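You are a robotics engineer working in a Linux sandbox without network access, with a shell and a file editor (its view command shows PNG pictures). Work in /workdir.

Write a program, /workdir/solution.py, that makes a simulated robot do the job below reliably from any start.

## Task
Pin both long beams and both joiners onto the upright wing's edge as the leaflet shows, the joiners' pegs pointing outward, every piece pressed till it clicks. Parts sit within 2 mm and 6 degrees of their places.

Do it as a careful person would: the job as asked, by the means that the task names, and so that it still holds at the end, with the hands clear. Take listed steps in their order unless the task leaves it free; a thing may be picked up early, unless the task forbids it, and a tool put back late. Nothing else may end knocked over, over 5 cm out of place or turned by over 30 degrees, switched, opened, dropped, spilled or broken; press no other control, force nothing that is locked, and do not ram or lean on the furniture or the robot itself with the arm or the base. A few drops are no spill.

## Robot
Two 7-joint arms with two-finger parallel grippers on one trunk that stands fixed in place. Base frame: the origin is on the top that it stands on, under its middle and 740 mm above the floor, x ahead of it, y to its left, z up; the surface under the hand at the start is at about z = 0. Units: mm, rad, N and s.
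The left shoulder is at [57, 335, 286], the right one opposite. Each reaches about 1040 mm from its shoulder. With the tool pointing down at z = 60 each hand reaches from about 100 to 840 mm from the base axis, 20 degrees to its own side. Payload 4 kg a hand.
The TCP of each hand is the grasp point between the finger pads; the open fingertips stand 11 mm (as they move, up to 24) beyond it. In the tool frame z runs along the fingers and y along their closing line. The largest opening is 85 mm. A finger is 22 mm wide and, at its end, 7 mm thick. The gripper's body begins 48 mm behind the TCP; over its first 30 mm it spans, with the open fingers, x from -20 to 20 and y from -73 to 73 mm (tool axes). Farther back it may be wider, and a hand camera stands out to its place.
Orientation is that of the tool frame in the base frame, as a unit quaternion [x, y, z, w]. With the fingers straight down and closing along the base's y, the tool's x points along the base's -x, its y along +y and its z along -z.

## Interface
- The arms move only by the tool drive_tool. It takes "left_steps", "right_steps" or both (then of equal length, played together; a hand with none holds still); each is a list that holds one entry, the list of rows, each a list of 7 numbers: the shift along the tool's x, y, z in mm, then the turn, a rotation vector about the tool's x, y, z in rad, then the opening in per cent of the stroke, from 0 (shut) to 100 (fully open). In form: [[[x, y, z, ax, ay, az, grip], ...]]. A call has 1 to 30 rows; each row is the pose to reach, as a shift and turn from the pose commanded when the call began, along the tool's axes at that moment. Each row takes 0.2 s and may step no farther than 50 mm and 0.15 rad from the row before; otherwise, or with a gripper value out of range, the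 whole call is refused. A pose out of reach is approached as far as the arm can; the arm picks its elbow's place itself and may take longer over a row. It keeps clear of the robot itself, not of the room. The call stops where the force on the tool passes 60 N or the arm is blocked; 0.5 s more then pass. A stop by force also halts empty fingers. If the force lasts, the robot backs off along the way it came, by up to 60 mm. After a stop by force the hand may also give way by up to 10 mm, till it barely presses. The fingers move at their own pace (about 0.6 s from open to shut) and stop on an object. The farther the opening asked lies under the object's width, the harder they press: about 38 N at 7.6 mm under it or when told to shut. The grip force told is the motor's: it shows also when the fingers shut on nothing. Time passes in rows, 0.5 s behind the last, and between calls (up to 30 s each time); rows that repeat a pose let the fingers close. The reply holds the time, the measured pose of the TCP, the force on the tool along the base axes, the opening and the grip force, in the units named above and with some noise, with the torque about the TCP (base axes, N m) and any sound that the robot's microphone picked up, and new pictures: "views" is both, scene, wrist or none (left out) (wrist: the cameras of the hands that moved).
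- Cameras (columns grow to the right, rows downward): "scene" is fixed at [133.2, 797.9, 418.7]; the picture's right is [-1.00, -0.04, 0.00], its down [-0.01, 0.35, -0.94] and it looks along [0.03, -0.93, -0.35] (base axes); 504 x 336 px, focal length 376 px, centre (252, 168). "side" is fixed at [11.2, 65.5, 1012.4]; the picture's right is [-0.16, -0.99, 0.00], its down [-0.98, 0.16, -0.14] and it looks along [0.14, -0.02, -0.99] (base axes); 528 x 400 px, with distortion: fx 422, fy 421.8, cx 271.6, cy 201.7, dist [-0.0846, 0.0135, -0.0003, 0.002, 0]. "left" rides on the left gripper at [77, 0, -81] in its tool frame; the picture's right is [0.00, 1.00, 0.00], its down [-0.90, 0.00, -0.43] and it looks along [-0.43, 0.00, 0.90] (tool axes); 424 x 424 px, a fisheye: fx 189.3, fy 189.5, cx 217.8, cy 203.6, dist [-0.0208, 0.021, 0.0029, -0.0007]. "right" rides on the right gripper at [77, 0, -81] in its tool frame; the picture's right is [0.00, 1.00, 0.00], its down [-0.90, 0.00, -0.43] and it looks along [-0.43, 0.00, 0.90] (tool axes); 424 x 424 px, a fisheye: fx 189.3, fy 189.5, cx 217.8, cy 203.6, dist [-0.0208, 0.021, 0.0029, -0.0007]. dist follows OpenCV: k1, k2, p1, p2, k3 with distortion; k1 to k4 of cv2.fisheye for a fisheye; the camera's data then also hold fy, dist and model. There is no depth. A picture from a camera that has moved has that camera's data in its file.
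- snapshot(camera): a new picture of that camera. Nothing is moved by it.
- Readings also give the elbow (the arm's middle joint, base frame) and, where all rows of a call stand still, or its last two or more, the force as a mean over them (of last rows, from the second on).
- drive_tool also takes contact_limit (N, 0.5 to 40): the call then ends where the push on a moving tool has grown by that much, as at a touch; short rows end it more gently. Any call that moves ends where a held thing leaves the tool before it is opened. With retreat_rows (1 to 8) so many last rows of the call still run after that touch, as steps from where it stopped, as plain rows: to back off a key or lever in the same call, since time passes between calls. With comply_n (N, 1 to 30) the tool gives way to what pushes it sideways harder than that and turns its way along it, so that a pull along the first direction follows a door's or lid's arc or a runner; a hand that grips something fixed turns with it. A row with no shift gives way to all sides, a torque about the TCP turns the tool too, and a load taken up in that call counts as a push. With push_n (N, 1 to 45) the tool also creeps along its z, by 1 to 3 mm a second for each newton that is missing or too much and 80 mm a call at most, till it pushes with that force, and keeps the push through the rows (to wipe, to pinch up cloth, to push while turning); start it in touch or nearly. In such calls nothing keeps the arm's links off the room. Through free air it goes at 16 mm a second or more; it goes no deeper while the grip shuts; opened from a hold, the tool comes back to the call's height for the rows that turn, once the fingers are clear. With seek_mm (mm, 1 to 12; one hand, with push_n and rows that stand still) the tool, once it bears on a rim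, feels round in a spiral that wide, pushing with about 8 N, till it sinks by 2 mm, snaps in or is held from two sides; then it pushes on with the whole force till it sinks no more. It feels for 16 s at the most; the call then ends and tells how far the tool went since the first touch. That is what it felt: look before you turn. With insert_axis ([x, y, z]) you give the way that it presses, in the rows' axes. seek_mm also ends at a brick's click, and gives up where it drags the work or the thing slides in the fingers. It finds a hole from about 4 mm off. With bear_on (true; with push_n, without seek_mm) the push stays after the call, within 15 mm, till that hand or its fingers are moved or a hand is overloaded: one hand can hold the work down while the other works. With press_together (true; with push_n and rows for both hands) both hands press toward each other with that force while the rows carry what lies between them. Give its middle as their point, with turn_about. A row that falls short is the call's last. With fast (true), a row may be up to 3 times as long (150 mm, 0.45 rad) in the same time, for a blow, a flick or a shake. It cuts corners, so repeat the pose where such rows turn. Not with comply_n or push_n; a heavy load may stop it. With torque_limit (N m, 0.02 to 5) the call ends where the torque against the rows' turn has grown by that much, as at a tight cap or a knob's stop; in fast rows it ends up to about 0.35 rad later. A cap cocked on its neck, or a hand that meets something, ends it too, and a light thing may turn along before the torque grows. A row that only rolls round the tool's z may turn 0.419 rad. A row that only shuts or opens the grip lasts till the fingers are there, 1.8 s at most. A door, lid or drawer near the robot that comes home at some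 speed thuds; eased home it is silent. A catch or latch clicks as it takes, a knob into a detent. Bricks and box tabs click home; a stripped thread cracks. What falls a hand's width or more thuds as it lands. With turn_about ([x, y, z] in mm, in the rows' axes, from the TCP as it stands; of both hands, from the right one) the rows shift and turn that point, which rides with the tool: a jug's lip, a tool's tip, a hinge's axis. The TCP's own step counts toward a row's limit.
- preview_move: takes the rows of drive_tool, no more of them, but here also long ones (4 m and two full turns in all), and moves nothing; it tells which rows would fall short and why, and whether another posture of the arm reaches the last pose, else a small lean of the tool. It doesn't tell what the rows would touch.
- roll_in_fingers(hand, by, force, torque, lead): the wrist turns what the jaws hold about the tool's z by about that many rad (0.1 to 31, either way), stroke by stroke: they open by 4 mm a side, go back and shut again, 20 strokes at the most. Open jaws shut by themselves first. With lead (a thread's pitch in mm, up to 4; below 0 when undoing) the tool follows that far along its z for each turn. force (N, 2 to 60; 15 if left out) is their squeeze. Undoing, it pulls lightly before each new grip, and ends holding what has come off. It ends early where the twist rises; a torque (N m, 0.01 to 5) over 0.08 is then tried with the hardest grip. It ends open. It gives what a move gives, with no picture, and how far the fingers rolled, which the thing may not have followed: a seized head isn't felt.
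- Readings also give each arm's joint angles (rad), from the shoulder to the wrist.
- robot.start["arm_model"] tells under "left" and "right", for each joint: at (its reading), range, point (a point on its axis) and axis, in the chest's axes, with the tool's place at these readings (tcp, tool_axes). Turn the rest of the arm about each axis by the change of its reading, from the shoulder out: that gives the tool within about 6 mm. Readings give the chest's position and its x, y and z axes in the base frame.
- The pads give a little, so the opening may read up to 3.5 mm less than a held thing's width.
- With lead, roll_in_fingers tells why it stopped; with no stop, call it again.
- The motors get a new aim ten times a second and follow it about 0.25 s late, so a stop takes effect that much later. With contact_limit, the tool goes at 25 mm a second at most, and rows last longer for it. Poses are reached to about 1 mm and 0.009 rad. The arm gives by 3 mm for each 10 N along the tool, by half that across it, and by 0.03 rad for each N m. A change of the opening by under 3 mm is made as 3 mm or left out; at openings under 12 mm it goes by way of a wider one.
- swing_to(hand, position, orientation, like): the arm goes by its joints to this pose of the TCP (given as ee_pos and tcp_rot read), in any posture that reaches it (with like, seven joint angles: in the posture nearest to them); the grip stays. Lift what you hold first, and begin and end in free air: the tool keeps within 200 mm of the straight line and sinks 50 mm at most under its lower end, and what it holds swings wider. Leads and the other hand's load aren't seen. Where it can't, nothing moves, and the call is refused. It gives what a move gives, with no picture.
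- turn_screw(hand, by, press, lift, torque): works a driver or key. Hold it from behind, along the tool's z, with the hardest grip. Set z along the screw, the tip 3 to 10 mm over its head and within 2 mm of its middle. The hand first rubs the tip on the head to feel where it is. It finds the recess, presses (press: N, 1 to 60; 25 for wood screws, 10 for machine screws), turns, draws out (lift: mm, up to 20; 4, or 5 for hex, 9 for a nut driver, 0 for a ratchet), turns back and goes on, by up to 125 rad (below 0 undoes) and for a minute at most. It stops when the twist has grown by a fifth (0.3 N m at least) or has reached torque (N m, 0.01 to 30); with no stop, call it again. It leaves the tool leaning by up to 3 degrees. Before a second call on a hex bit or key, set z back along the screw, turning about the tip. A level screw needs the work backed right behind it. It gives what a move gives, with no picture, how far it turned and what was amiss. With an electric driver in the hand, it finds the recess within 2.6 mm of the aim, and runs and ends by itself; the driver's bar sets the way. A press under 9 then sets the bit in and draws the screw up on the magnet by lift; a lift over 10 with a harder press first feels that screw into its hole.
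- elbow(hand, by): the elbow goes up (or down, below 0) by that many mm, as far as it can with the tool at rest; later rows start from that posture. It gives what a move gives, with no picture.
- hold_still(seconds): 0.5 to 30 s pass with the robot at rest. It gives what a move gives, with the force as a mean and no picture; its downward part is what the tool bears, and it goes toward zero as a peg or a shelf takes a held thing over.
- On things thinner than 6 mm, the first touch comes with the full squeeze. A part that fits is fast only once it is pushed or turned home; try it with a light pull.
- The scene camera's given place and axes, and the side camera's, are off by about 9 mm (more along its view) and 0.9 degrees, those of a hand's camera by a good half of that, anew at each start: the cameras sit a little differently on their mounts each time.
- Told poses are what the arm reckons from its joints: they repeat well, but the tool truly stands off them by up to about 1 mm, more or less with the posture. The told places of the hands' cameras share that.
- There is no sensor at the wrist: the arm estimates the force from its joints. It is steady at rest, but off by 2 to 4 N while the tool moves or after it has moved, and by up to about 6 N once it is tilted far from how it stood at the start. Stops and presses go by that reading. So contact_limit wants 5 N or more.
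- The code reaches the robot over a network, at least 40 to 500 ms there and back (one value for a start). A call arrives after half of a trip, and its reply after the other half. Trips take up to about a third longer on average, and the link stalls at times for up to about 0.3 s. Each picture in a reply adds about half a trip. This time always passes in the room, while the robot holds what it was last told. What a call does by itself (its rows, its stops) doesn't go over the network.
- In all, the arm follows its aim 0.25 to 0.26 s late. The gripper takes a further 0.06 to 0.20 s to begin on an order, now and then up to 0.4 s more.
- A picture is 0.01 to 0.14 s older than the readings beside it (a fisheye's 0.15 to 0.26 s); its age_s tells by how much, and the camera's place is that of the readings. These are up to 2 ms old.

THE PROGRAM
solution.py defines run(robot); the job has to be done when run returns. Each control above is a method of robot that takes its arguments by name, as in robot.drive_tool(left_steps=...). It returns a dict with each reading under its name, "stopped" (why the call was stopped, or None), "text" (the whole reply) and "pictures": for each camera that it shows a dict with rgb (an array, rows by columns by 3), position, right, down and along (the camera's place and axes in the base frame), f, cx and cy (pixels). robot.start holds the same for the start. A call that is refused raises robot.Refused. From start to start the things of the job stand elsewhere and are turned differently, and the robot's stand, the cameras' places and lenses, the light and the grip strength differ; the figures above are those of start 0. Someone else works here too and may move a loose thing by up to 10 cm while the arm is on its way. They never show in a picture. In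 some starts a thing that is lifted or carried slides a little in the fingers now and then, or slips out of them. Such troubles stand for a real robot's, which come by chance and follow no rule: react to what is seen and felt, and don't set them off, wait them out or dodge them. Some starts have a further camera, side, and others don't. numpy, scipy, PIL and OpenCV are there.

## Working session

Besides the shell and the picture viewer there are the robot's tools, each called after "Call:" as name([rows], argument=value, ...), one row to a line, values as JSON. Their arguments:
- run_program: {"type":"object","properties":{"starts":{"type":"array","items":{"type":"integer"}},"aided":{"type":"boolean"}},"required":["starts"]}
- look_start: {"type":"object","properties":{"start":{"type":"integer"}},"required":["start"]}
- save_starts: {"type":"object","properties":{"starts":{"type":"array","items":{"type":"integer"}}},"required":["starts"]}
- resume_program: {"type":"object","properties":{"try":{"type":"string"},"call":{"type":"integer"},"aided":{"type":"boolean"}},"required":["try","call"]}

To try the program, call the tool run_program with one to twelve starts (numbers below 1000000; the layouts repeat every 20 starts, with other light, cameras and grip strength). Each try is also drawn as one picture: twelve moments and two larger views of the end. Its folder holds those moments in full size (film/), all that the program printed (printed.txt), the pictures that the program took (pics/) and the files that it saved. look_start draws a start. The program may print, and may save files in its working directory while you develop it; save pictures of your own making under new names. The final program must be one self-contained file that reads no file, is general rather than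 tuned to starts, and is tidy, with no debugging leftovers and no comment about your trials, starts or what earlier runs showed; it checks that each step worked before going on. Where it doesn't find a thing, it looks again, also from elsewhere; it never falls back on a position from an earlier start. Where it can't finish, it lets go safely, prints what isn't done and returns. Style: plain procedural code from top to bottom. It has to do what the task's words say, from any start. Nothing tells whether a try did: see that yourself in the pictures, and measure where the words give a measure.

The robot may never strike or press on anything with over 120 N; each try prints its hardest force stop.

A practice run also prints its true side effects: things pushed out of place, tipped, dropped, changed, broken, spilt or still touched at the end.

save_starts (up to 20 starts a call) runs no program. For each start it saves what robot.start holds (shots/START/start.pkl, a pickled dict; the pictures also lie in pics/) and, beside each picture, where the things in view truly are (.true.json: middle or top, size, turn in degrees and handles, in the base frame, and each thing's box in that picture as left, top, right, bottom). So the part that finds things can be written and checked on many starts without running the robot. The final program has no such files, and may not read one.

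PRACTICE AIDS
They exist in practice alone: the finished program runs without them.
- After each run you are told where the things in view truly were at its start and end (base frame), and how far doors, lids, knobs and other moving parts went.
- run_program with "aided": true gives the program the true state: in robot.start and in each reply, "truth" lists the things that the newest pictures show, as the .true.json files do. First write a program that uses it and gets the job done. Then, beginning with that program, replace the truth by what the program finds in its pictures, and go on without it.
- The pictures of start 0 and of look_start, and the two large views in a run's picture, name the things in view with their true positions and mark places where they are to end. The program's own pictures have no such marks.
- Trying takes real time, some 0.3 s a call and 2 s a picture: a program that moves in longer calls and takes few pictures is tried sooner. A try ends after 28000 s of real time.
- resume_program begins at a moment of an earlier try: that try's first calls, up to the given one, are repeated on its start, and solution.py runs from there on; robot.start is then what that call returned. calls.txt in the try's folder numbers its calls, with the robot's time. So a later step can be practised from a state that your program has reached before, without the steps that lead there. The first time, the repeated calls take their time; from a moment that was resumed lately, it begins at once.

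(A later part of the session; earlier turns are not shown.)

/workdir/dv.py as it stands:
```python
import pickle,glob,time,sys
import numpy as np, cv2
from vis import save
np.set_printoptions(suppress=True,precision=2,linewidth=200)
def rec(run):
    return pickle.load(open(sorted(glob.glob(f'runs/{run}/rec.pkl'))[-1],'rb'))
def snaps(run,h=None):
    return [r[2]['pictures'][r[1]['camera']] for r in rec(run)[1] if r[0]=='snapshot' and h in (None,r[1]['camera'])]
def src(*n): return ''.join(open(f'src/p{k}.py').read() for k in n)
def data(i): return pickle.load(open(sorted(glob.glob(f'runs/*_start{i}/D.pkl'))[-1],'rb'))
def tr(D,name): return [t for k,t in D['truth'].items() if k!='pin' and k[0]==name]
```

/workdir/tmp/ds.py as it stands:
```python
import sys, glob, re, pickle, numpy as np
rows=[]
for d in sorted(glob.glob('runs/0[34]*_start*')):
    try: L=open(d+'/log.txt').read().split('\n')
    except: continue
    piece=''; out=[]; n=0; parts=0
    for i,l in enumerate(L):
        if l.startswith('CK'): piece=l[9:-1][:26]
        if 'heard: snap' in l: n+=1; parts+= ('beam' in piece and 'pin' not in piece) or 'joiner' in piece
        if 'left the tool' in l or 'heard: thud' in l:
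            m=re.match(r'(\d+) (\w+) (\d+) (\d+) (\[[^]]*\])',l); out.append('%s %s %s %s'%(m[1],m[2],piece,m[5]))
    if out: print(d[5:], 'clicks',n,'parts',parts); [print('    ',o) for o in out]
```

```bash
cd /workdir; cat src/p7.py src/p8.py src/dev.py; cat mk.sh lg.sh
```

```text
# ---------------------------------------------------------------- beams and joiners

LEVELS = (20., 12.5, 8.)    # the height of its top on the ribs of its tray, on the tray's floor and on the table
LOOKS = {                   # as it stands and on its side: the shade, the pattern, its size, its depth, the least score
    ('beam', True): (darkness, beam_top, (72, 4), 0, 0.62), ('beam', False): (paleness, bar(119, 7.8, 4), (64, 8), 1, 0.7),
    ('joiner', True): (redness, joiner_top, (15, 6), 2, 0.76), ('joiner', False): (redness, joiner_side, (15, 6), 3, 0.82)}


def part_axes(yaw, tilt=0.):
    return turn(np.radians(yaw) * UP) @ turn([0, np.radians(tilt), 0])


def match_part(kind, upright, views, near, reach, yaws, res, levels=LEVELS):
    """The best fit of a beam or joiner: the middle of its top, its yaw, and by how much it beats the least score."""
    shade, pattern, size, below, least = LOOKS[kind, upright]
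    fits = [match(views, shade, pattern, size, np.r_[near[:2], z - below], reach, yaws, res) for z in levels]
    middle, yaw, score = max(fits, key=lambda fit: fit[2])
    dbg('fits', upright, [round(float(fit[2]), 2) for fit in fits])
    return middle + below * UP, yaw, score - least


def measure_part(hand, kind, near, yaw):
    """The beam or joiner lying there: the middle of its top, its yaw and whether its holes point up. Or None."""
    views = [look_at(hand, np.r_[near[:2], LEVELS[0]], (0, aside, 115), side=yaw, opening=16) for aside in (-22, 22)]
    for upright in (True, False) if None not in views else ():
        middle, turned, _ = match_part(kind, upright, views, near, 20, about(yaw, 16, 1) if kind == 'beam' else about(yaw, 180, 4), 0.5)
        middle, turned, margin = match_part(kind, upright, views, middle, 1, about(turned, 4, 0.2), 0.1, [middle[2]])
        mouth, peg = (level_picture(views, middle + along * heading(turned) - 2 * UP, (1, 1), 0.5)[0][..., 0].mean() for along in (0, 7))
        dbg(kind, middle.round(1), round(turned, 1), round(margin, 2), upright, round(mouth / peg, 2), [t for t in truth(kind, 0) if np.linalg.norm(t[1] - middle) < 12])
        if margin > 0 and (kind == 'beam' or (mouth < 0.72 * peg) == upright):
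            return middle, turned, upright
    return None


def part_grips(kind, middle, yaw, upright, along):
    """Grips on a beam or joiner, each with the part's own axes. The hand leans where it does not reach otherwise."""
    for lean in (0, 6, -6, 12, -12, 25, -25):
        for flip in (0, 180):
            if kind == 'beam':
                A = part_axes(yaw + flip)
                R, point, opening = A @ facing(0, lean), middle + along * upright * A[:, 0], 16.
            elif upright:       # off its cradle it leans on its peg
                A = part_axes(yaw, 11 * (middle[2] < LEVELS[0]))
                R, point, opening = A @ facing(flip, lean), middle, 16.
            else:               # by its ends, near the fingers' rear corners
                A = part_axes(yaw)
                R, point, opening = A @ facing(90 + flip, lean), middle + 4.2 * A[:, 0], 23.
            held = [-7.5 if opening > 16 else -5 * np.sign(lean), 0, TIP]
            yield point - min(6.5, 7.2 - abs(lean) / 10) * UP - R @ held, R, opening, A, lean


def take_part(hand, kind, middle, yaw, upright, along):
    """Takes a beam or joiner `along` mm from its middle, and keeps how the hand holds it. Tells whether the hand has it.

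    One that lies on its side, or that the left hand does not reach well, is laid down anew."""
    for p, R, opening, A, lean in part_grips(kind, middle, yaw, upright, along):
        if approach(hand, usable(hand, [(0, p, R, opening)], 1, [])):
            break
    else:
        return False
    if middle[2] == LEVELS[0] and kind == 'beam':
        S['place'].setdefault('beam tray', (middle, yaw))
    wait(0.5)
    if lower(hand, 16, 3):
        move(hand, np.r_[p[:2], pose(hand)[0][2] + 1])
    S['hold'] = A.T @ (S['aim'][hand][0] - middle), A.T @ R
    S['load'][hand] = (middle + np.outer(np.linspace(-1, 1, 13) * (60 if kind == 'beam' else 12), A[:, 0]) - 8 * UP - p) @ R
    if pose(hand)[0][2] < p[2] + 4:
        wait(0.5)
        set_fingers(hand, 0)
        if abs(width(hand) - (opening - 8)) > 1.6:
            set_fingers(hand, opening)
    move(hand, p + 30 * UP, R, step=8)
    retake_aim(hand)
    dbg('width', width(hand))
    if holds(hand) and not (upright and hand == 'left' and abs(lean) < 20):
        if upright:
            lay_down(hand, 'left', pitch=lean)
        elif kind == 'joiner':
            lay_down(hand, 'left', pitch=58)
        else:
            lay_down(hand, 'left', roll=40, above=8 + 5 * (S['attempt'] % 4))
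        raise Trouble('the %s does not come to lie where and as it can be taken' % kind)
    return holds(hand)


def fetch_part(kind, along):
    """Looks for a beam or joiner until the left hand has one."""
    wing = S['place']['wing']
    middle = wing[0] + 260 * heading(wing[1])
    first = [middle + offset for offset in ([20, 0, 0], [20, 50, 0], [70, 0, 0])]
    yaws = about(-90, 90, 1.5) if kind == 'beam' else about(-90, 180, 10)
    for hand in ('left', 'right') if S['attempt'] else ('left',):
        call(hand)
        for view in overviews(hand, first, 16):
            for upright in (True, False):
                place, yaw, margin = match_part(kind, upright, [uncovered(view)], view['p'], 130, yaws, 1.)
                dbg('rough', place.round(1), yaw, round(margin, 2))
                if margin > -0.1:
                    part = measure_part(hand, kind, place, yaw)
                    if part and take_part(hand, kind, *part, along):
                        return
                    break
    raise Trouble('no %s is to be found' % kind)


# ---------------------------------------------------------------- the work on the wing's edge

def hole(k, level=0):
    """The mouth of hole k on the wing's edge, or of the same hole so many beams higher."""
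    middle, yaw = S['place']['wing']
    return middle + (k - 8.5) * PITCH * heading(yaw) + level * PITCH * UP


def holes_of(*kinds):
    """The holes where the pieces of these kinds have been set."""
    return [k for _, kind, k, _ in S['done'] if kind in kinds]


def measure_edge():
    """Measures where the edge stands now, by the holes of the wing or of the topmost beam."""
    call('left')
    level = len(holes_of('beam'))
    k = holes_of('beam')[-1] if level else 8.5
    pattern = beam_top if level else hole_row([k for k in WING_HOLES if k not in holes_of('long', 'short')], 8.5, range(7))
    for higher in (0, 0, 50, 0):
        before, yaw = hole(k, level), S['place']['wing'][1]
        views = [look_at('left', hole(k + more, level), (0, 0, 146 + higher), side=yaw) for more in (5, -5)]
        if None in views:
            break
        near = match(views, darkness, pattern, (73, 4), before, 5, about(yaw, 2, 0.5), 0.5)
        far = match(views, darkness, pattern, (73, 4), before, 110, about(yaw, 20, 1), 0.5)
        middle, yaw, score = far if far[2] > near[2] + 0.15 else near
        middle, yaw, score = match(views, darkness, pattern, (73, 4), middle, 1, about(yaw, 0.8, 0.1), 0.1)
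        dbg('edge', (middle - before).round(1), (middle - (k - 8.5) * PITCH * heading(yaw)).round(1), round(yaw, 1), round(score, 2), round(near[2], 2), round(far[2], 2))
        if score > 0.42:
            S['place']['wing'] = middle - (k - 8.5) * PITCH * heading(yaw) - level * PITCH * UP, yaw
            if np.linalg.norm(middle - before) < 6:
                return
    raise Trouble('the edge of the wing is not to be found')


SEARCH = [(0, 0), (0.9, 0), (-0.9, 0), (0, 0.8), (0, -0.8), (1.8, 0), (-1.8, 0), (0.9, 0.8), (-0.9, -0.8), (0.9, -0.8), (-0.9, 0.8)]


def put_on(p, R, free, most):
    """Brings what the left hand holds home to the pose p, the last `free` mm in its hole or on its pins.

    It presses with up to `most` N, only once the part has gone in, and until it clicks."""
    clicks, rim = S['clicks'], p[2] + PITCH - 0.3
    for offset in SEARCH:
        above = p + R[:, :2] @ offset + (free + 4) * UP
        if not ((offset != (0, 0) or go('left', above + 12 * UP, R)) and travel('left', above, R) and holds('left')):
            break
        wait(1.)
        lower('left', free + 4)
        height = pose('left')[0][2]
        dbg('down', offset, (pose('left')[0] - p).round(1), force('left'), width('left'))
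        for _ in range(24 if height < rim - 1.3 else 0):
            if S['clicks'] > clicks or force('left')[2] > most or not holds('left'):
                break
            shift('left', -0.8 * UP)
        dbg('pushed', (S['aim']['left'][0] - p).round(1)[2], (pose('left')[0] - p).round(1), force('left'), width('left'))
        if S['clicks'] > clicks:
            return
        deep = pose('left')[0][2] < p[2] + 2
        rim = max(rim, min(height, p[2] + PITCH + 2))
        move('left', above, R, step=6)
        if deep:
            break
    raise Trouble('a part does not click')


def let_go():
    """Takes the pressure off, opens the left hand and lifts it clear."""
    here = pose('left')[0]
    move('left', np.r_[S['aim']['left'][0][:2], here[2] - 0.5])
    set_fingers('left', width('left') + 8)
    move('left', here + 30 * UP, step=8)
    retake_aim('left')


def set_pin(kind, k, level):
    """Presses a pin into hole k over so many beams."""
    fetch_pin(kind)
    pass_pin()
    tip, axis = pin_in_hand(kind)
    S['load']['left'] = tip[None]
    measure_edge()
    R = facing(S['place']['wing'][1]) @ frame(axis, np.array([1., 0, 0])).T
    put_on(hole(k, level - 1) - R @ tip, R, 8, 18)


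def set_part(middle, yaw, level, most):
    """Presses the beam or joiner in the left hand home: the middle of its top to this place, turned to this yaw."""
    (offset, Q), A = S['hold'], part_axes(yaw)
    put_on(middle + A @ offset, A @ Q, 16 - 8 * level, most)


def set_beam(kind, k, level):
    """Presses a beam onto the pins with its middle over hole k, the lower one held between its first two pins."""
    measure_edge()
    fetch_part(kind, 0 if level else -3 * PITCH)
    set_part(hole(k, level + 1), S['place']['wing'][1], level, 30)


def set_joiner(kind, k, level):
    """Presses a joiner onto the pin in hole k, its peg pointing away from the wing's middle."""
    measure_edge()
    fetch_part(kind, 0)
    set_part(hole(k, level + 1), S['place']['wing'][1] + 180 * (k < 8.5), level, 24)


# ---------------------------------------------------------------- the job

LEAFLET = [     # each piece: its name, its kind, its hole counted from the wing's left end, the beams under it
    ('the left long pin', 'long', 0, 0),
    ('the right long pin', 'long', 17, 0),
    ('the short pin left of the notch', 'short', 6, 0),
    ('the short pin right of the notch', 'short', 11, 0),
    ('the lower beam', 'beam', 7, 0),
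    ('the right joiner', 'joiner', 17, 0),
    ('the left short pin in the lower beam', 'short', 3, 1),
    ('the right short pin in the lower beam', 'short', 14, 1),
    ('the upper beam', 'beam', 10, 1),
    ('the left joiner', 'joiner', 0, 1)]
SETTERS = {'long': set_pin, 'short': set_pin, 'beam': set_beam, 'joiner': set_joiner}


def get_ready():
    """Measures both hand cameras and finds the wing."""
    for hand in HANDS:
        move(hand, np.r_[pose(hand)[0][:2], 400])
    if not (swing('right', PARK) and swing('left', READY + [0, 0, 0, 0, 0, 0, 1.5])):
        raise Trouble('the arms cannot get ready')
    find_wing(calibrate('left'))
    call('right')
    find_tray('beam tray', [uncovered(view) for view in calibrate('right')], (200, 500))


def empty_hands(kind):
    """Lays a part of this kind down if a hand still holds one."""
    S['loose'] = []
    if holds('left') and holds('right'):
        set_fingers('left', 14)
    for hand in filter(holds, HANDS):
        call(hand)
        lay_down(hand, 'right' if kind in STANDS_OUT else 'left', 35 * (kind in STANDS_OUT and hand == 'left'))


def fit(kind, k, level):
    """Sets one piece, beginning anew when something goes wrong, until it has clicked."""
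    clicks = S['clicks']
    for S['attempt'] in range(10):
        try:
            empty_hands(kind)
            SETTERS[kind](kind, k, level)
        except Trouble as trouble:
            reason = trouble
            dbg('TROUBLE', trouble)
        if S['clicks'] > clicks:
            return let_go()
    raise reason


def run(robot):
    begin(robot)
    try:
        get_ready()
        for piece in LEAFLET:
            ck('===== %s' % piece[0])
            fit(*piece[1:])
            S['done'].append(piece)
        print('All ten pieces have clicked home.')
    except (Trouble, robot.Refused) as trouble:
        print('Stopped, since %s. Not done: %s.' % (trouble, ', '.join(piece[0] for piece in LEAFLET[len(S['done']):])))
    try:
        if 'wing' in S['place']:
            empty_hands(LEAFLET[min(len(S['done']), 9)][1])
            for hand in HANDS:
                step_aside(hand)
    except (Trouble, robot.Refused) as trouble:
        print('The hands are not clear, since %s.' % trouble)


import pickle as _pk, builtins as _bi, traceback as _tb
def dbg(*a):
    with open('log.txt', 'a') as f: _bi.print(*a, file=f)
def print(*a):
    dbg('##', *a); _bi.print(*a)
class _Proxy:
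    def __init__(s, r): s._r = r; s.start = r.start; s.Refused = r.Refused; s.rec = []; s.n = 0
    def __getattr__(s, name):
        def call(**kw):
            try: rep = getattr(s._r, name)(**kw)
            except s._r.Refused as e:
                s.rec.append((name, kw, str(e))); dbg(len(s.rec), name, 'REFUSED', str(e)[:200]); raise
            s.rec.append((name, kw, rep))
            if name == 'snapshot':
                dbg(len(s.rec), 'snap', kw['camera'])
                for h in HANDS:
                    p, R = pose(h)
                    for t in rep.get('truth', []):
                        d = R.T @ (t['centre'] - p)
                        if holds(h) and np.linalg.norm(d - [0, 0, TIP]) < (40 if 'beam' in t['name'] else 20) and t['size'][0] < 125:
                            dbg('held', h[0], t['name'], d.round(1), t['yaw'], t['tilt'])
                return rep
            if name == 'preview_move': return rep
            h = kw.get('hand') or ('left' if 'left_steps' in kw else 'right')
            tx = [l for l in rep['text'].split('\n') if not l.startswith(('left_', 'right_', 'chest', 'time', 'left joints', 'right joints'))]
            rows = kw.get(h + '_steps', [[]])[0]
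            opt = {k: v for k, v in kw.items() if k in ('push_n', 'seek_mm', 'contact_limit', 'comply_n')}
            dbg(len(s.rec), name[:2] + h[0].upper(), '%.0f' % rep['time'], len(rows), rep[h + '_ee_pos'], 'F', rep[h + '_wrist_force'], 'w', rep[h + '_gripper_width'],
                'q', np.round(rep[h + '_joint angles'], 1).tolist() if len(rows) > 6 or name != 'drive_tool' else '', opt or '', '|'.join(t[:140] for t in tx))
            return rep
        return call
_run = run
def run(robot):
    p = _Proxy(robot)
    try: _run(p)
    except Exception:
        dbg(_tb.format_exc()); raise
    finally: _pk.dump((dict(robot.start), p.rec), open('rec.pkl', 'wb'))
def ck(name):
    r = S['robot']; n = len(r.rec) + S.get('n0', 0)
    _pk.dump(({k: v for k, v in S.items() if k not in ('robot', 'pics', 'collars', 'views')}, n), open('ck_%d.pkl' % n, 'wb'))
    dbg('CK', name, n)
def restore(robot, run, n):
    d, n = _pk.load(open('/workdir/runs/%s/ck_%d.pkl' % (run, n), 'rb'))
    S.clear(); S.update(d); S.update(robot=robot, n0=n, pics=[])
def truth(name='', above=60):
    return [(t['name'], t['centre'], t['yaw'], t['tilt']) for t in S.get('truth', []) if name in t['name'] and t['centre'][2] > above and 'leaflet' not in t['name']]
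def dbg_truth(reply): S['truth'] = reply.get('truth', [])
#!/bin/bash
# dev build: sources, an optional experiment, and the logging wrapper
cat src/p[0-8].py $1 src/dev.py > solution.py && python -m py_compile solution.py
#!/bin/bash
# notes of a run, each with the number of the call before it
awk '/^[0-9]+ (dr|sw|ho|el|snap)/{n=$1; if ($0 ~ /short by|REFUSED|stopped by|blocked|heard|left the/) {l=$0; sub(/ F \[.*\] w/," w",l); sub(/q \[[^]]*\]/,"",l); print substr(l,1,170)}; next}{print n": "$0}' runs/$1/log.txt | sed "s/np.float64//g; s/  */ /g; s/\.0\b//g; s/'long pin', /L/g; s/'short pin', /S/g; s/'long beam', /B/g; s/'joiner', /J/g; s/, /,/g"
```

```bash
cd /workdir; ls; ls runs | tail -30; cat ex18.py; cat ex20.py; cat tmp/ld.py; cat tmp/z.py; cat tmp/e.py
```

```text
__pycache__
dv.py
ex1.py
ex10.py
ex11.py
ex12.py
ex13.py
ex14.py
ex15.py
ex16.py
ex17.py
ex18.py
ex19.py
ex2.py
ex20.py
ex3.py
ex4.py
ex5.py
ex6.py
ex7.py
ex8.py
ex9.py
exl.py
kin.py
lg.sh
lib0.py
lib1.py
mk.sh
mkck.py
pics
runs
shots
solution.py
src
src_032
src_040
src_042
start0
t1.py
t2.py
t3.py
t4.py
t5.py
t6.py
tmp
vis.py
035_start7
035_start9
036_start11
036_start12
036_start14
036_start16
036_start17
036_start18
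036_start2
036_start9
037_start18
038_start3
039_start0
040_start101
040_start103
040_start107
040_start114
040_start115
040_start118
040_start119
040_start18
041_start7
042_start107
042_start113
042_start118
042_start119
042_start207
042_start215
042_start218
042_start219


def setup_from_truth(robot):
    import sys; sys.path.insert(0, '/workdir')
    begin(robot)
    T = list(robot.start['truth'])
    for hand in HANDS: move(hand, np.r_[pose(hand)[0][:2], 400])
    g = lambda n: [t for t in T if t['name'] == n][0]
    w = g('upright wing'); S['place']['wing'] = (np.array([*w['centre'][:2], 102.]) - 4.5 * heading(w['yaw']), w['yaw'])
    w = g('wing leaflet'); S['place']['leaflet'] = (np.array([*w['centre'][:2], 8.]) - 96 * heading(w['yaw'] + 90), w['yaw'])
    swing('left', PARK); swing('right', READY + [0, 0, 0, 0, 0, 0, -1.5]); calibrate('right')


def run(robot):
    setup_from_truth(robot)
    w = S['place']['wing']
    find_pin_tray([look_at('right', w[0] * [1, 1, 0] + [20, 240, 0], (0, 0, 230))])
    for kind, near in (('short', [349, 197, 3]), ('long', [253, 227, 8])):
        near = np.array(near, float)
        if kind == 'long':
            m, ax = measure_pin('right', kind, near)
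            grip = approach('right', loose_grips('right', kind, m, ax, [], 1)); S['loose'] = []
            grip_at('right', kind, *grip); near = lay_down('right', 'right')
        for roll, pitch, h in ((0, 0, 4.4), (0, 0, 4.0), (0, 0, 3.6), (0, 0, 3.2), (12, 0, 4.4), (12, 0, 4.0), (12, 0, 3.6)):
            m, ax = measure_pin('right', kind, near); near = m; S['loose'] = []
            side = azimuth(ax)
            if np.cos(np.radians(side - azimuth(pose('right')[1][:, 0]))) < 0: side += 180
            R = facing(side)
            p = m * [1, 1, 0] + (TIP + 0.4) * UP
            approach('right', iter([(p, R, 12.)]))
            wait(0.5); lower('right', 12, 4); lower('right', 9); wait(0.5)
            z0 = pose('right')[0][2]; f = force('right')
            R = facing(side, pitch, roll)
            # h: the height of the higher pad's lower edge once the pin is held
            p = m * [1, 1, 0] + (z0 - TIP + h - 3.1 * abs(R[2, 1])) * UP - R @ [0, 0, TIP]
            move('right', p + 4 * UP, R); retake_aim('right'); move('right', p, R, rest=3)
            dz = pose('right')[0][2] - p[2]
            set_fingers('right', 0); w1 = width('right'); dz2 = pose('right')[0][2] - p[2]
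            shift('right', 6 * UP); w2 = width('right')
            shift('right', -6 * UP); set_fingers('right', 12); shift('right', 30 * UP); retake_aim('right')
            print(kind, 'roll', roll, 'h', h, 'z0 %.1f dz %.1f %.1f' % (z0 - TIP, dz, dz2), 'w', w1, w2)


def run(robot):
    begin(robot)
    for hand in HANDS: move(hand, np.r_[pose(hand)[0][:2], 400])
    swing('left', PARK); swing('right', READY + [0, 0, 0, 0, 0, 0, -1.5])
    col = np.array([57., 335, 0])
    for ang in (15, -40):
        for side in (0, 90, 180, -90):
            R = facing(side + ang)
            p = col + 220 * heading(ang) + 150 * UP
            q = posture('right', p, R)
            if q is None: p = col + 220 * heading(ang - 15) + 150 * UP; q = posture('right', p, R)
            if q is None: print('none', ang, side); continue
            swing('right', q); move('right', opening=12, rest=3)
            p0, R0 = S['aim']['right']
            ds = [200 - 5 * i for i in range(30)]
            rows = [np.r_[R0.T @ (col + d * heading(ang) + 25 * UP - p0), rotvec(R0.T @ R), 14].tolist() for d in ds]
            rep = robot.preview_move(right_steps=[rows])
            print(ang, side, rep['text'][:420])
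    R = facing(150); q = posture('right', np.array([260., 200, 150]), R); swing('right', q)
    for p, R in (([260, 200, 150], facing(150, 30)), ([260, 330, 150], facing(180, 30)), ([260, 250, 300], facing(160, 50))):
        travel('right', np.array(p, float), R); look('right')
    robot.snapshot(camera='scene')
    travel('right', np.array([151., 167, 60]), facing(100)); print(joints('right').round(2), S['reply']['right_elbow'])
    rep = robot.elbow(hand='right', by=-120); note(rep); print(joints('right').round(2), rep['right_elbow'], rep['right_ee_pos'], rep['time'], rep['text'][-200:])
    rep = robot.elbow(hand='right', by=300); note(rep); print(joints('right').round(2), rep['right_elbow'], rep['right_ee_pos'], rep['time'], rep['text'][-200:])
import sys; sys.path.insert(0,'.')
from dv import *
import pickle, time, glob
exec(src(0,1,2,3,4,5,6,7))
def dbg(*a): pass
def truth(*a): return []
def load(run,ck=None):
    f=sorted(glob.glob('runs/%s/ck_*.pkl'%run),key=lambda s:int(s.split('_')[-1][:-4]))
    f=[x for x in f if ck is None or int(x.split('_')[-1][:-4])<=ck][-1]
    S.clear(); S.update(pickle.load(open(f,'rb'))[0]); S['loose']=[]
    return rec(run)[1]
def vw(r,n):
    while r[n-1][0]!='snapshot': n-=1
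    h=r[n-1][1]['camera']; pic=r[n-1][2]['pictures'][h]; rep=r[n-2][2]
    p=np.array(rep[h+'_ee_pos']); R=Rotation.from_quat(rep[h+'_tcp_rot']).as_matrix()
    v=view_of(dict(pic,position=p+R@CAMERA,clear=clear_part(rep[h+'_gripper_width']),tool=(p,R)),S['mount'][h]); v['truth']=r[n-1][2].get('truth',[]); v['n']=n
    return v
import sys; sys.path.insert(0,'.')
from dv import *
# zoomed top views: run x y z half n1 n2 ...
exec(src(0,1,2,3,4))
run=sys.argv[1]; x,y,z,h=map(float,sys.argv[2:6]); r=rec(run)[1]; ims=[]
for n in map(int,sys.argv[6:]):
    while r[n-1][0]!='snapshot': n-=1
    v=view_of(r[n-1][2]['pictures'][r[n-1][1]['camera']],np.zeros(6))
    a=np.linspace(h,-h,400); P=np.stack(np.broadcast_arrays(x+a[:,None],y+a[None],z),-1)
    im=resample(v,P); cv2.putText(im,str(n),(5,20),0,0.7,(255,0,0),2); ims.append(im)
save('tmp/a.png',ims,3)
from tmp.ed import *
import re
def rep(f,a,b):
    s=open(f).read(); assert s.count(a)==1,(f,a,s.count(a)); open(f,'w').write(s.replace(a,b))
def func(f,name,new):
    s=open(f).read(); m=re.search(r'^def %s\(.*?(?=^\S|\Z)'%name,s[:],re.S|re.M)
    i=s.index('def %s('%name); m=re.search(r'\n\n\n(?=\S)|\n*\Z',s[i:]); open(f,'w').write(s[:i]+new.strip('\n')+s[i+m.start():])
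```

View /workdir/start0/pics/000_side.png

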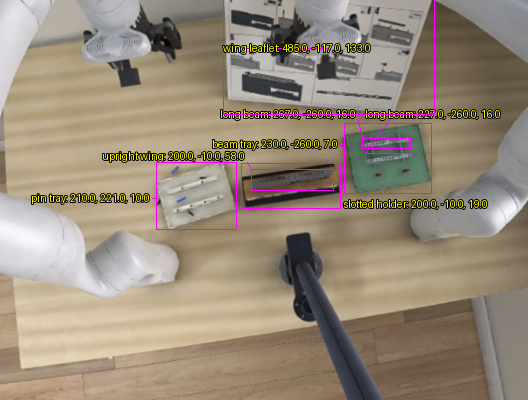

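```bash
cd /workdir; python tmp/mv.py 2>&1 | tail -30; python tmp/ds.py 2>&1 | grep -v pin | tail -30; ./lg.sh 042_start119 | grep -n "right joiner" -A40 | head -70
```

```text
035_start10 804 
035_start11 1844 662 short pin [146, 120, 3] y-22.0 t96 from [167, 121, 12]
035_start18 1036 97 long pin [177, 102, 8] y53.0 t93 from [179, 97, 8]|97 short pin [229, 96, 8] y-92.0 t96 from [230, 93, 8]|97 short pin [185, 139, 8] y-78.0 t96 from [185, 136, 8]|172 long pin [226, -4, 20] y3.0 t0 from [179, 97, 8]
035_start2 1389 145 short pin [214, 191, 8] y74.0 t96 from [230, 216, 8]|1215 joiner [162, 64, 4] y-130.0 t11 from [190, -276, 16]
035_start7 1353 767 short pin [325, 303, 3] y74.0 t96 from [290, 362, 3]
035_start9 1739 787 joiner [74, -129, 4] y58.0 t169 from [127, -138, 4]
036_start11 869 
036_start12 852 
036_start14 1672 
036_start16 862 325 short pin [317, 189, 3] y-131.0 t96 from [300, 180, 3]
036_start17 949 97 long pin [183, 326, 3] y36.0 t93 from [226, 257, 8]|97 short pin [312, 283, 8] y-40.0 t96 from [311, 279, 8]|97 short pin [232, 298, 8] y26.0 t84 from [232, 293, 8]
036_start18 424 242 long pin [16, -190, 3] y-99.0 t93 from [179, 97, 8]|242 short pin [230, 98, 8] y-94.0 t96 from [230, 93, 8]|242 short pin [185, 141, 8] y-79.0 t96 from [185, 136, 8]
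036_start2 842 329 short pin [254, 253, 8] y-114.0 t96 from [254, 249, 8]
036_start9 839 
040_start101 938 99 short pin [238, 330, 3] y174.0 t96 from [238, 324, 3]|99 short pin [233, 173, 8] y-112.0 t84 from [229, 168, 8]
040_start103 1005 206 short pin [219, 110, 8] y-79.0 t92 from [223, 108, 8]|252 short pin [311, 151, 8] y-94.0 t84 from [317, 149, 8]|278 short pin [311, 154, 8] y-95.0 t84 from [311, 151, 8]
040_start107 3587 97 long pin [261, 281, 8] y115.0 t93 from [260, 276, 8]|97 short pin [229, 325, 8] y-102.0 t96 from [230, 319, 8]|97 short pin [212, 281, 8] y-108.0 t96 from [212, 277, 8]|2656 wing leaflet [542, 46, 133] y-81.0 t0 from [516, 39, 133]
040_start114 852 380 short pin [238, 325, 3] y-35.0 t96 from [291, 289, 3]
040_start115 893 99 short pin [292, 204, 8] y-91.0 t84 from [290, 207, 8]|218 short pin [307, 224, 8] y-76.0 t96 from [306, 221, 8]|218 short pin [293, 208, 8] y-65.0 t84 from [290, 207, 8]|266 short pin [319, 348, 8] y138.0 t84 from [321, 343, 8]
040_start118 1415 97 short pin [230, 96, 8] y-102.0 t96 from [230, 93, 8]|97 short pin [186, 140, 8] y-79.0 t96 from [185, 136, 8]|407 long pin [155, -299, -737] y-72.0 t93 from [179, 97, 8]|407 short pin [234, 99, 8] y111.0 t96 from [230, 96, 8]
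040_start119 2432 269 long pin [456, -141, 3] y24.0 t93 from [344, 125, 3]
040_start18 1126 97 long pin [177, 101, 8] y50.0 t93 from [179, 97, 8]|97 short pin [184, 139, 8] y-77.0 t96 from [185, 136, 8]|270 short pin [221, 124, 8] y-11.0 t96 from [230, 93, 8]|297 short pin [221, 127, 8] y-89.0 t96 from [221, 124, 8]
042_start107 3663 327 short pin [212, 280, 8] y-112.0 t96 from [212, 277, 8]
042_start113 1008 95 short pin [233, 252, 8] y168.0 t96 from [218, 255, 12]|551 short pin [276, 202, 8] y163.0 t84 from [234, 218, 8]
042_start118 919 
042_start119 3436 
042_start207 1605 456 short pin [120, 426, 3] y-89.0 t96 from [152, 361, 3]
042_start215 1854 211 short pin [292, 201, 8] y-66.0 t84 from [290, 207, 8]|260 short pin [322, 340, 8] y31.0 t96 from [321, 343, 8]
042_start218 1077 290 short pin [353, 74, 3] y63.0 t84 from [291, 45, 3]
042_start219 965 654 short pin [281, 250, 8] y134.0 t96 from [276, 247, 8]
030_start1 clicks 0 parts 0
031_start1 clicks 1 parts 0
031_start3 clicks 10 parts 4
032_start7 clicks 4 parts 0
033_start15 clicks 10 parts 4
033_start18 clicks 1 parts 0
033_start19 clicks 10 parts 4
033_start7 clicks 3 parts 0
034_start15 clicks 0 parts 0
     51 drR  [348.4, 197.4, 34.7]
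     229 drR  [113.0, 149.0, 34.4]
     251 drR  [118.0, 149.4, 34.6]
     295 drR  [115.1, 149.0, 33.6]
035_start18 clicks 1 parts 0
035_start7 clicks 10 parts 4
040_start118 clicks 1 parts 0
040_start119 clicks 1 parts 0
040_start18 clicks 10 parts 4
042_start113 clicks 10 parts 4
     641 drL the lower beam 61 [316.7, -286.0, 68.0]
042_start119 clicks 9 parts 3
165:646: CK ===== the right joiner 646
166-652: edge [ 0. -0.5 0. ] [250.2 -55.9 110. ] -90 0.68 0.68 0.68
167-657: fits True [0.86,0.85,0.88]
168-657: rough [ 239. -343.1 8. ] -90 0.12
169-663: fits True [0.91,0.81,0.71]
170-663: fits True [0.92]
171-663: joiner [ 240. -341.6 20. ] -90 0.16 True 0.17 [(J[240,-346,16],-90,0)]
172-663: grip risk 0.00 side -90 pitch 0 open 16 [ 240. -341.6 37.8]
173-670: width 7
174-675: down (0,0) [-0.2 -0.3 1.8] [ 1.4 -0.7 3.4] 7
175-685 drL 1173 2 [251.3,-124.1,128.2] w 7 q heard: snap
176-685: pushed -7.9 [ 1. -0.2 0.3] [ 1.1 2.3 15.8] 7
177-688: CK ===== the left short pin in the lower beam 688
178-695: tray (array([265.31824991,179.66220165,19. ]),(-92.2)) 0.8703206
179-704: pin short [149.9 165.5 2.4] [ 0.99 -0.07 -0.09] 0.96 [([150,165,3],-72,84)]
180-704: others [] []
181-704: grip risk 0.00 side -4 pitch 0 open 12 [141. 166.1 24.7]
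182-709: touch True [ 0. 0.1 -0.4]
183-712: width 6.4
184-712: reseat -0.13 [ 1.4 0.8 -0. 1.6 0. 0.8 -1.5] [ 0.8 0.9 0. 1.9 -1.6 0.9 2. ] True
185-723: meet [-0.1 -0.4 2. ]
186-725: both 4.8 6.4
187-731: held l short pin [-1.6 -0.5 28.1] -50 123
188-734: held l short pin [-1.3 -0.5 28.6] -51 123
189-734: in hand [1. 0.8] 0.84 [11.3 0.9] 0 0.98 4.8
190-742: held l short pin [-1.8 -0.2 28.7] 11 176
191-742: elbow 35 [ 0.4 0.6 -1. 1.9 0.6 1. -0. ]
192-746: held l short pin [-1.4 0. 28.5] 11 177
193-746: edge [-0.3 0. 0. ] [249.9 -55.9 110. ] -90 0.66 0.66 0.66
194-750: down (0,0) [ 0.2 -0.4 6.3] [ 1.2 -1. 1.2] 4.8
195-760 drL 1312 2 [250.3,-13.3,138.8] w 4.8 q heard: snap
196-760: pushed -1.7 [ 0.4 -0.5 1.2] [ 0.3 -2. 4.4] 4.8
197-763: CK ===== the right short pin in the lower beam 763
198-770: tray (array([265.51824991,179.66220165,19. ]),(-92.2)) 0.8838056
199-779: pin short [274. 246.4 7.2] [ 0.96 0.26 -0.13] 0.96 [([274,246,8],125,96)]
200-779: others [] []
201-779: grip risk 0.16 side 15 pitch 0 open 12 [265.7 242.7 29.7]
202-784: touch True [ 0.5 0.6 -0.4]
203-787: width 6.4
204-787: reseat -0.14 [ 1.2 0.9 -0.1 1.2 0.1 1. -1. ] [ 0.8 0.9 0. 1.9 -1.6 0.9 2. ] True
205-797: meet [-0.9 0.4 2.6]
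```

```bash
cd /workdir; ./lg.sh 042_start119 | grep "left joiner" -A45 | head -60; python tmp/z.py 042_start119 260 -320 12 110 657 663 
```

```text
881: CK ===== the left joiner 881
887: edge [ 0.1 -0.1 0. ] [249.9 -55.5 118. ] -89.8 0.75 0.75 0.75
890: fits True [0.89,0.88,0.89]
890: rough [ 252.2 -264. 20. ] -90 0.13
898: fits True [0.81,0.91,0.9]
898: fits True [0.93]
898: joiner [ 251.1 -262.7 12.5] -88.2 0.17 True 0.2 [(J[251,-267,9],-88,11)]
898: grip risk 0.00 side -88 pitch -11 open 16 [ 251.3 -267.3 29.9]
904: width 14.7
907: fits True [0.88,0.87,0.89]
907: rough [ 251.3 -263. 8. ] -90 0.13
915: fits True [0.81,0.91,0.9]
915: fits True [0.92]
915: joiner [ 251.3 -262.7 12.5] -88.8 0.16 True 0.18 [(J[251,-267,9],-88,11)]
915: grip risk 0.00 side -89 pitch -11 open 16 [ 251.4 -267.3 29.9]
921: width 14.7
924: fits True [0.86,0.87,0.88]
924: rough [ 249.8 -262.1 8. ] -80 0.12
932: fits True [0.76,0.91,0.91]
932: fits True [0.93]
932: joiner [ 251.1 -262.7 8. ] -88.4 0.17 True 0.24 [(J[251,-267,9],-88,11)]
932: grip risk 0.00 side -88 pitch -11 open 16 [ 251.2 -267.4 25.4]
938: width 14.7
941: fits True [0.84,0.85,0.83]
941: rough [ 251.6 -263.9 12.5] -80 0.09
949: fits True [0.78,0.9,0.9]
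949: fits True [0.92]
949: joiner [ 251.4 -263.8 12.5] -88 0.16 True 0.2 [(J[252,-268,9],-88,11)]
949: grip risk 0.00 side -88 pitch -11 open 16 [ 251.5 -268.5 29.9]
955: width 14.7
958: fits True [0.37,0.36,0.36]
958: rough [ 203.6 -294.4 20. ] -90 -0.39
958: fits False [0.43,0.43,0.42]
958: rough [ 201.6 -303.4 12.5] 90 -0.39
961: fits True [0.81,0.8,0.81]
961: rough [ 250.9 -265.6 8. ] -90 0.05
971: fits True [0.79,0.9,0.89]
971: fits True [0.92]
971: joiner [ 251.6 -263.9 12.5] -89.2 0.16 True 0.17 [(J[252,-268,9],-88,11)]
971: grip risk 0.00 side -89 pitch -11 open 16 [ 251.7 -268.5 29.9]
977: width 14.7
980: fits True [0.72,0.73,0.73]
980: rough [ 252.8 -264.4 8. ] -90 -0.03
988: fits True [0.78,0.9,0.9]
988: fits True [0.92]
988: joiner [ 251.9 -264.7 12.5] -88.8 0.16 True 0.19 [(J[252,-269,9],-88,11)]
--
3430: ## Stopped,since no joiner is to be found. Not done: the left joiner.
3432 drR 6024 8 [232.6,340.9,223.7] w 16.6 right hand out of reach,approached as far as the arm can: row 3 (row 3: joint 4 at its end (1 is at the shoulder); short b
3433 drR 6025 5 [232.7,339.1,230.4] w 16.6 q right hand out of reach,approached as far as the arm can: row 1 (row 1: joint 4 at its end (1 is at the shoulder); short
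3434 drR 6026 5 [232.6,338.1,237.1] w 16.6 q right hand out of reach,approached as far as the arm can: row 1 (row 1: joint 4 at its end (1 is at the shoulder); short
```

View /workdir/tmp/a.png

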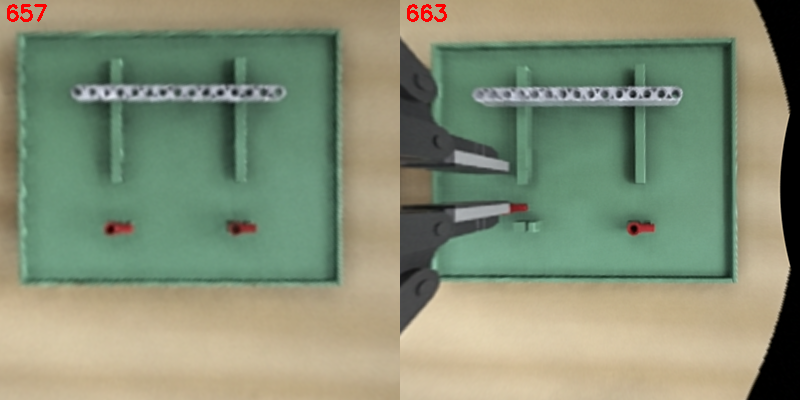

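```bash
cd /workdir; cat tmp/ds.py; python tmp/ds.py 2>&1 | tail -60; ls ex1[4-9].py | xargs grep -l "roll" 
```

```text
import sys, glob, re, pickle, numpy as np
rows=[]
for d in sorted(glob.glob('runs/0[34]*_start*')):
    try: L=open(d+'/log.txt').read().split('\n')
    except: continue
    piece=''; out=[]; n=0; parts=0
    for i,l in enumerate(L):
        if l.startswith('CK'): piece=l[9:-1][:26]
        if 'heard: snap' in l: n+=1; parts+= ('beam' in piece and 'pin' not in piece) or 'joiner' in piece
        if 'left the tool' in l or 'heard: thud' in l:
            m=re.match(r'(\d+) (\w+) (\d+) (\d+) (\[[^]]*\])',l); out.append('%s %s %s %s'%(m[1],m[2],piece,m[5]))
    if out: print(d[5:], 'clicks',n,'parts',parts); [print('    ',o) for o in out]
030_start1 clicks 0 parts 0
     279 drR set_pin ('long', 0) 6 [314.0, -57.3, 110.4]
031_start1 clicks 1 parts 0
     209 drR set_pin ('long', 17) 18 [208.5, 136.6, 44.2]
031_start3 clicks 10 parts 4
     621 drR set_pin ('short', 3) 59 [210.7, 105.2, 48.1]
     680 drR set_pin ('short', 3) 59 [215.7, 106.4, 48.4]
032_start7 clicks 4 parts 0
     88 drR set_pin ('long', 0) 6 [263.0, 321.9, 61.4]
     605 drL set_pin ('short', 11) 42 [234.7, 151.1, 165.7]
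033_start15 clicks 10 parts 4
     295 drR set_pin ('long', 17) 17 [123.3, 160.1, 341.1]
     751 drL set_pin ('short', 11) 59 [253.9, 219.2, 155.7]
     784 drR set_pin ('short', 11) 59 [173.1, 204.6, 64.9]
     1074 drL set_pin ('short', 3) 98 [264.9, 346.8, 144.3]
     1075 drL set_pin ('short', 3) 98 [264.7, 346.9, 144.5]
033_start18 clicks 1 parts 0
     165 drL set_pin ('long', 0) 6 [264.5, 146.0, 149.8]
033_start19 clicks 10 parts 4
     291 drL set_pin ('long', 17) 20 [289.2, 176.4, 161.3]
033_start7 clicks 3 parts 0
     249 drL set_pin ('long', 17) 16 [282.9, 236.9, 155.9]
     620 swR set_pin ('short', 11) 56 [356.5, 14.6, 340.2]
034_start15 clicks 0 parts 0
     51 drR  [348.4, 197.4, 34.7]
     229 drR  [113.0, 149.0, 34.4]
     251 drR  [118.0, 149.4, 34.6]
     295 drR  [115.1, 149.0, 33.6]
035_start18 clicks 1 parts 0
     165 drL the left long pin 6 [227.9, -13.1, 154.9]
     305 drR the left long pin 6 [360.4, 149.7, 63.7]
035_start7 clicks 10 parts 4
     371 drL the short pin left of the  [286.6, 242.1, 155.6]
     760 drL the left short pin in the  [281.3, 234.2, 158.2]
040_start118 clicks 1 parts 0
     404 drR the right long pin 18 [186.6, 142.3, 61.6]
040_start119 clicks 1 parts 0
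     266 swR the right long pin 19 [354.7, -71.4, 316.4]
040_start18 clicks 10 parts 4
     857 drL the right short pin in the [265.6, 180.4, 150.1]
042_start113 clicks 10 parts 4
     544 drL the short pin right of the [286.1, 203.0, 154.5]
     641 drL the lower beam 61 [316.7, -286.0, 68.0]
042_start119 clicks 9 parts 3
     344 drR the short pin left of the  [150.1, 164.8, 64.1]
ex18.py
```

```bash
cd /workdir; ./lg.sh 042_start113 | grep "lower beam" -A32 | head -40; ./lg.sh 035_start9 | grep -E "joiner|##" | head -30
```

```text
619: CK ===== the lower beam 619
625: edge [0. 0.3 0. ] [250.5 -55.2 102. ] -90 0.67 0.67 0.67
628: fits True [0.71,0.59,0.44]
628: rough [ 318.1 -310.4 20. ] -91.5 0.09
634: fits True [0.81,0.23,0.2]
634: fits True [0.84]
634: beam [ 316.9 -309.7 20. ] -90.7 0.22 True 0.88 [(B[316,-310,16],-90,0)]
634: grip risk 0.00 side -91 pitch 0 open 16 [ 317.2 -285.7 37.8]
641 drL 1265 5 [316.7,-286,68] w 0 q stopped in row 5 (left hand): the held thing left the tool; the commanded pose is now the measured one
641: TROUBLE a part has slipped from the fingers
647: edge [ 0.1 -0.1 0. ] [250.6 -55.3 102. ] -90.2 0.72 0.71 0.71
650: fits True [0.71,0.6,0.45]
650: rough [ 316.4 -309.3 20. ] -91.5 0.09
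656: fits True [0.79,0.2,0.21]
656: fits True [0.83]
656: beam [ 316.2 -309.2 20. ] -91.1 0.21 True 0.77 [(B[316,-309,16],-91,0)]
656: grip risk 0.00 side -91 pitch 0 open 16 [ 316.6 -285.2 37.8]
663: width 7.3
669: down (0,0) [ 0.9 0.2 14.7] [ 2.4 0.7 -0.1] 7.3
669: pushed 14.7 [ 0.9 0.2 14.7] [ 2.4 0.7 -0.1] 7.3
673: down (0.9,0) [ 0.1 -0.8 1.6] [2.3 1.9 3.5] 7.3
683 drL 1338 2 [251,-19.7,127.6] w 7.3 q heard: snap
683: pushed -8 [ 0.1 -0.5 -0. ] [ 2.6 6.2 18.2] 7.3
686: CK ===== the right joiner 686
692: edge [-0.2 -0.4 0. ] [250.4 -55.7 110. ] -90.5 0.7 0.69 0.68
695: fits True [0.88,0.88,0.86]
695: rough [ 240.8 -341.1 20. ] -90 0.12
701: fits True [0.91,0.84,0.74]
701: fits True [0.92]
701: joiner [ 240.5 -341.9 20. ] -91 0.16 True 0.17 [(J[240,-346,16],-90,0)]
701: grip risk 0.00 side -91 pitch 0 open 16 [ 240.5 -341.9 37.8]
708: width 7.6
713: down (0,0) [ 0.3 -0. 1.2] [1. 1.1 0.8] 7.6
--
726: CK ===== the left short pin in the lower beam 726
733: tray (array([268.55095827,192.73039427,19. ]),(-96.2)) 0.8779462
742: pin short [234.2 251.8 8.8] [0.21 0.96 0.17] 0.97 [([234,252,8],168,96)]
742: others [] []
742: grip risk 0.14 side -6 pitch 0 open 23 [231.2 252.2 29.7]
747: touch True [ 0.4 -0.2 -0. ]
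495: CK ===== the right joiner 495
512: joiner [ 239.5 -270.3 20. ] -91.6 0.92 False [(J[240,-276,16],-90,0)]
532: TROUBLE the joiner does not come to lie right
548: joiner [ 239.7 -340.8 20. ] -91 0.92 False [(J[240,-346,16],-90,0)]
563: TROUBLE the joiner does not come to lie right
579: joiner [ 276.8 -288.3 12.5] -90 0.59 False []
588: joiner [ 276.7 -351.4 8. ] -96.4 0.66 False []
597: joiner [ 276.1 -334.8 8. ] -90 0.63 False []
618: joiner [ 258.7 -341.1 20. ] -150.2 0.68 False []
637: joiner [ 334.9 -292.8 20. ] 31.2 0.67 False []
654: joiner [ 124.8 -130.4 8. ] 54.6 0.92 False [(J[128,-126,3],56,90)]
669: TROUBLE the joiner does not come to lie right
685: joiner [ 256.5 -342.1 20. ] -148.8 0.69 False []
703: joiner [ 256.8 -341.9 20. ] -148.8 0.68 False []
721: joiner [ 335.2 -292.7 20. ] 31.2 0.68 False []
738: joiner [ 257.1 -341.9 20. ] -148 0.68 False []
757: joiner [ 335.1 -292.9 20. ] 29.8 0.67 False []
774: joiner [ 124.5 -142.8 8. ] 65.4 0.87 True [(J[127,-138,4],66,169)]
797: joiner [241.4 44.8 20. ] -186.8 0.45 False []
806: joiner [ 71.4 -132.4 8. ] 57.6 0.9 True [(J[74,-129,4],58,169)]
863: joiner [ 256.6 -341.8 20. ] -148 0.68 False []
881: joiner [ 257. -341.8 20. ] -148 0.68 False []
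899: joiner [ 253.8 -344.1 20. ] -148 0.65 False []
917: joiner [ 253.5 -344.1 20. ] -152 0.65 False []
937: joiner [ 330.5 -296.6 20. ] 30.8 0.69 False []
954: joiner [ 119.5 -134. 8. ] -130 0.89 True [(J[117,-139,4],-131,169)]
1016: joiner [ 251.1 -345.8 20. ] -151 0.68 False []
1034: joiner [ 251.2 -345.3 20. ] -148.8 0.68 False []
1052: joiner [ 251.3 -345.8 20. ] -150.2 0.68 False []
1070: joiner [ 250.6 -346.1 20. ] -150.2 0.61 False []
```

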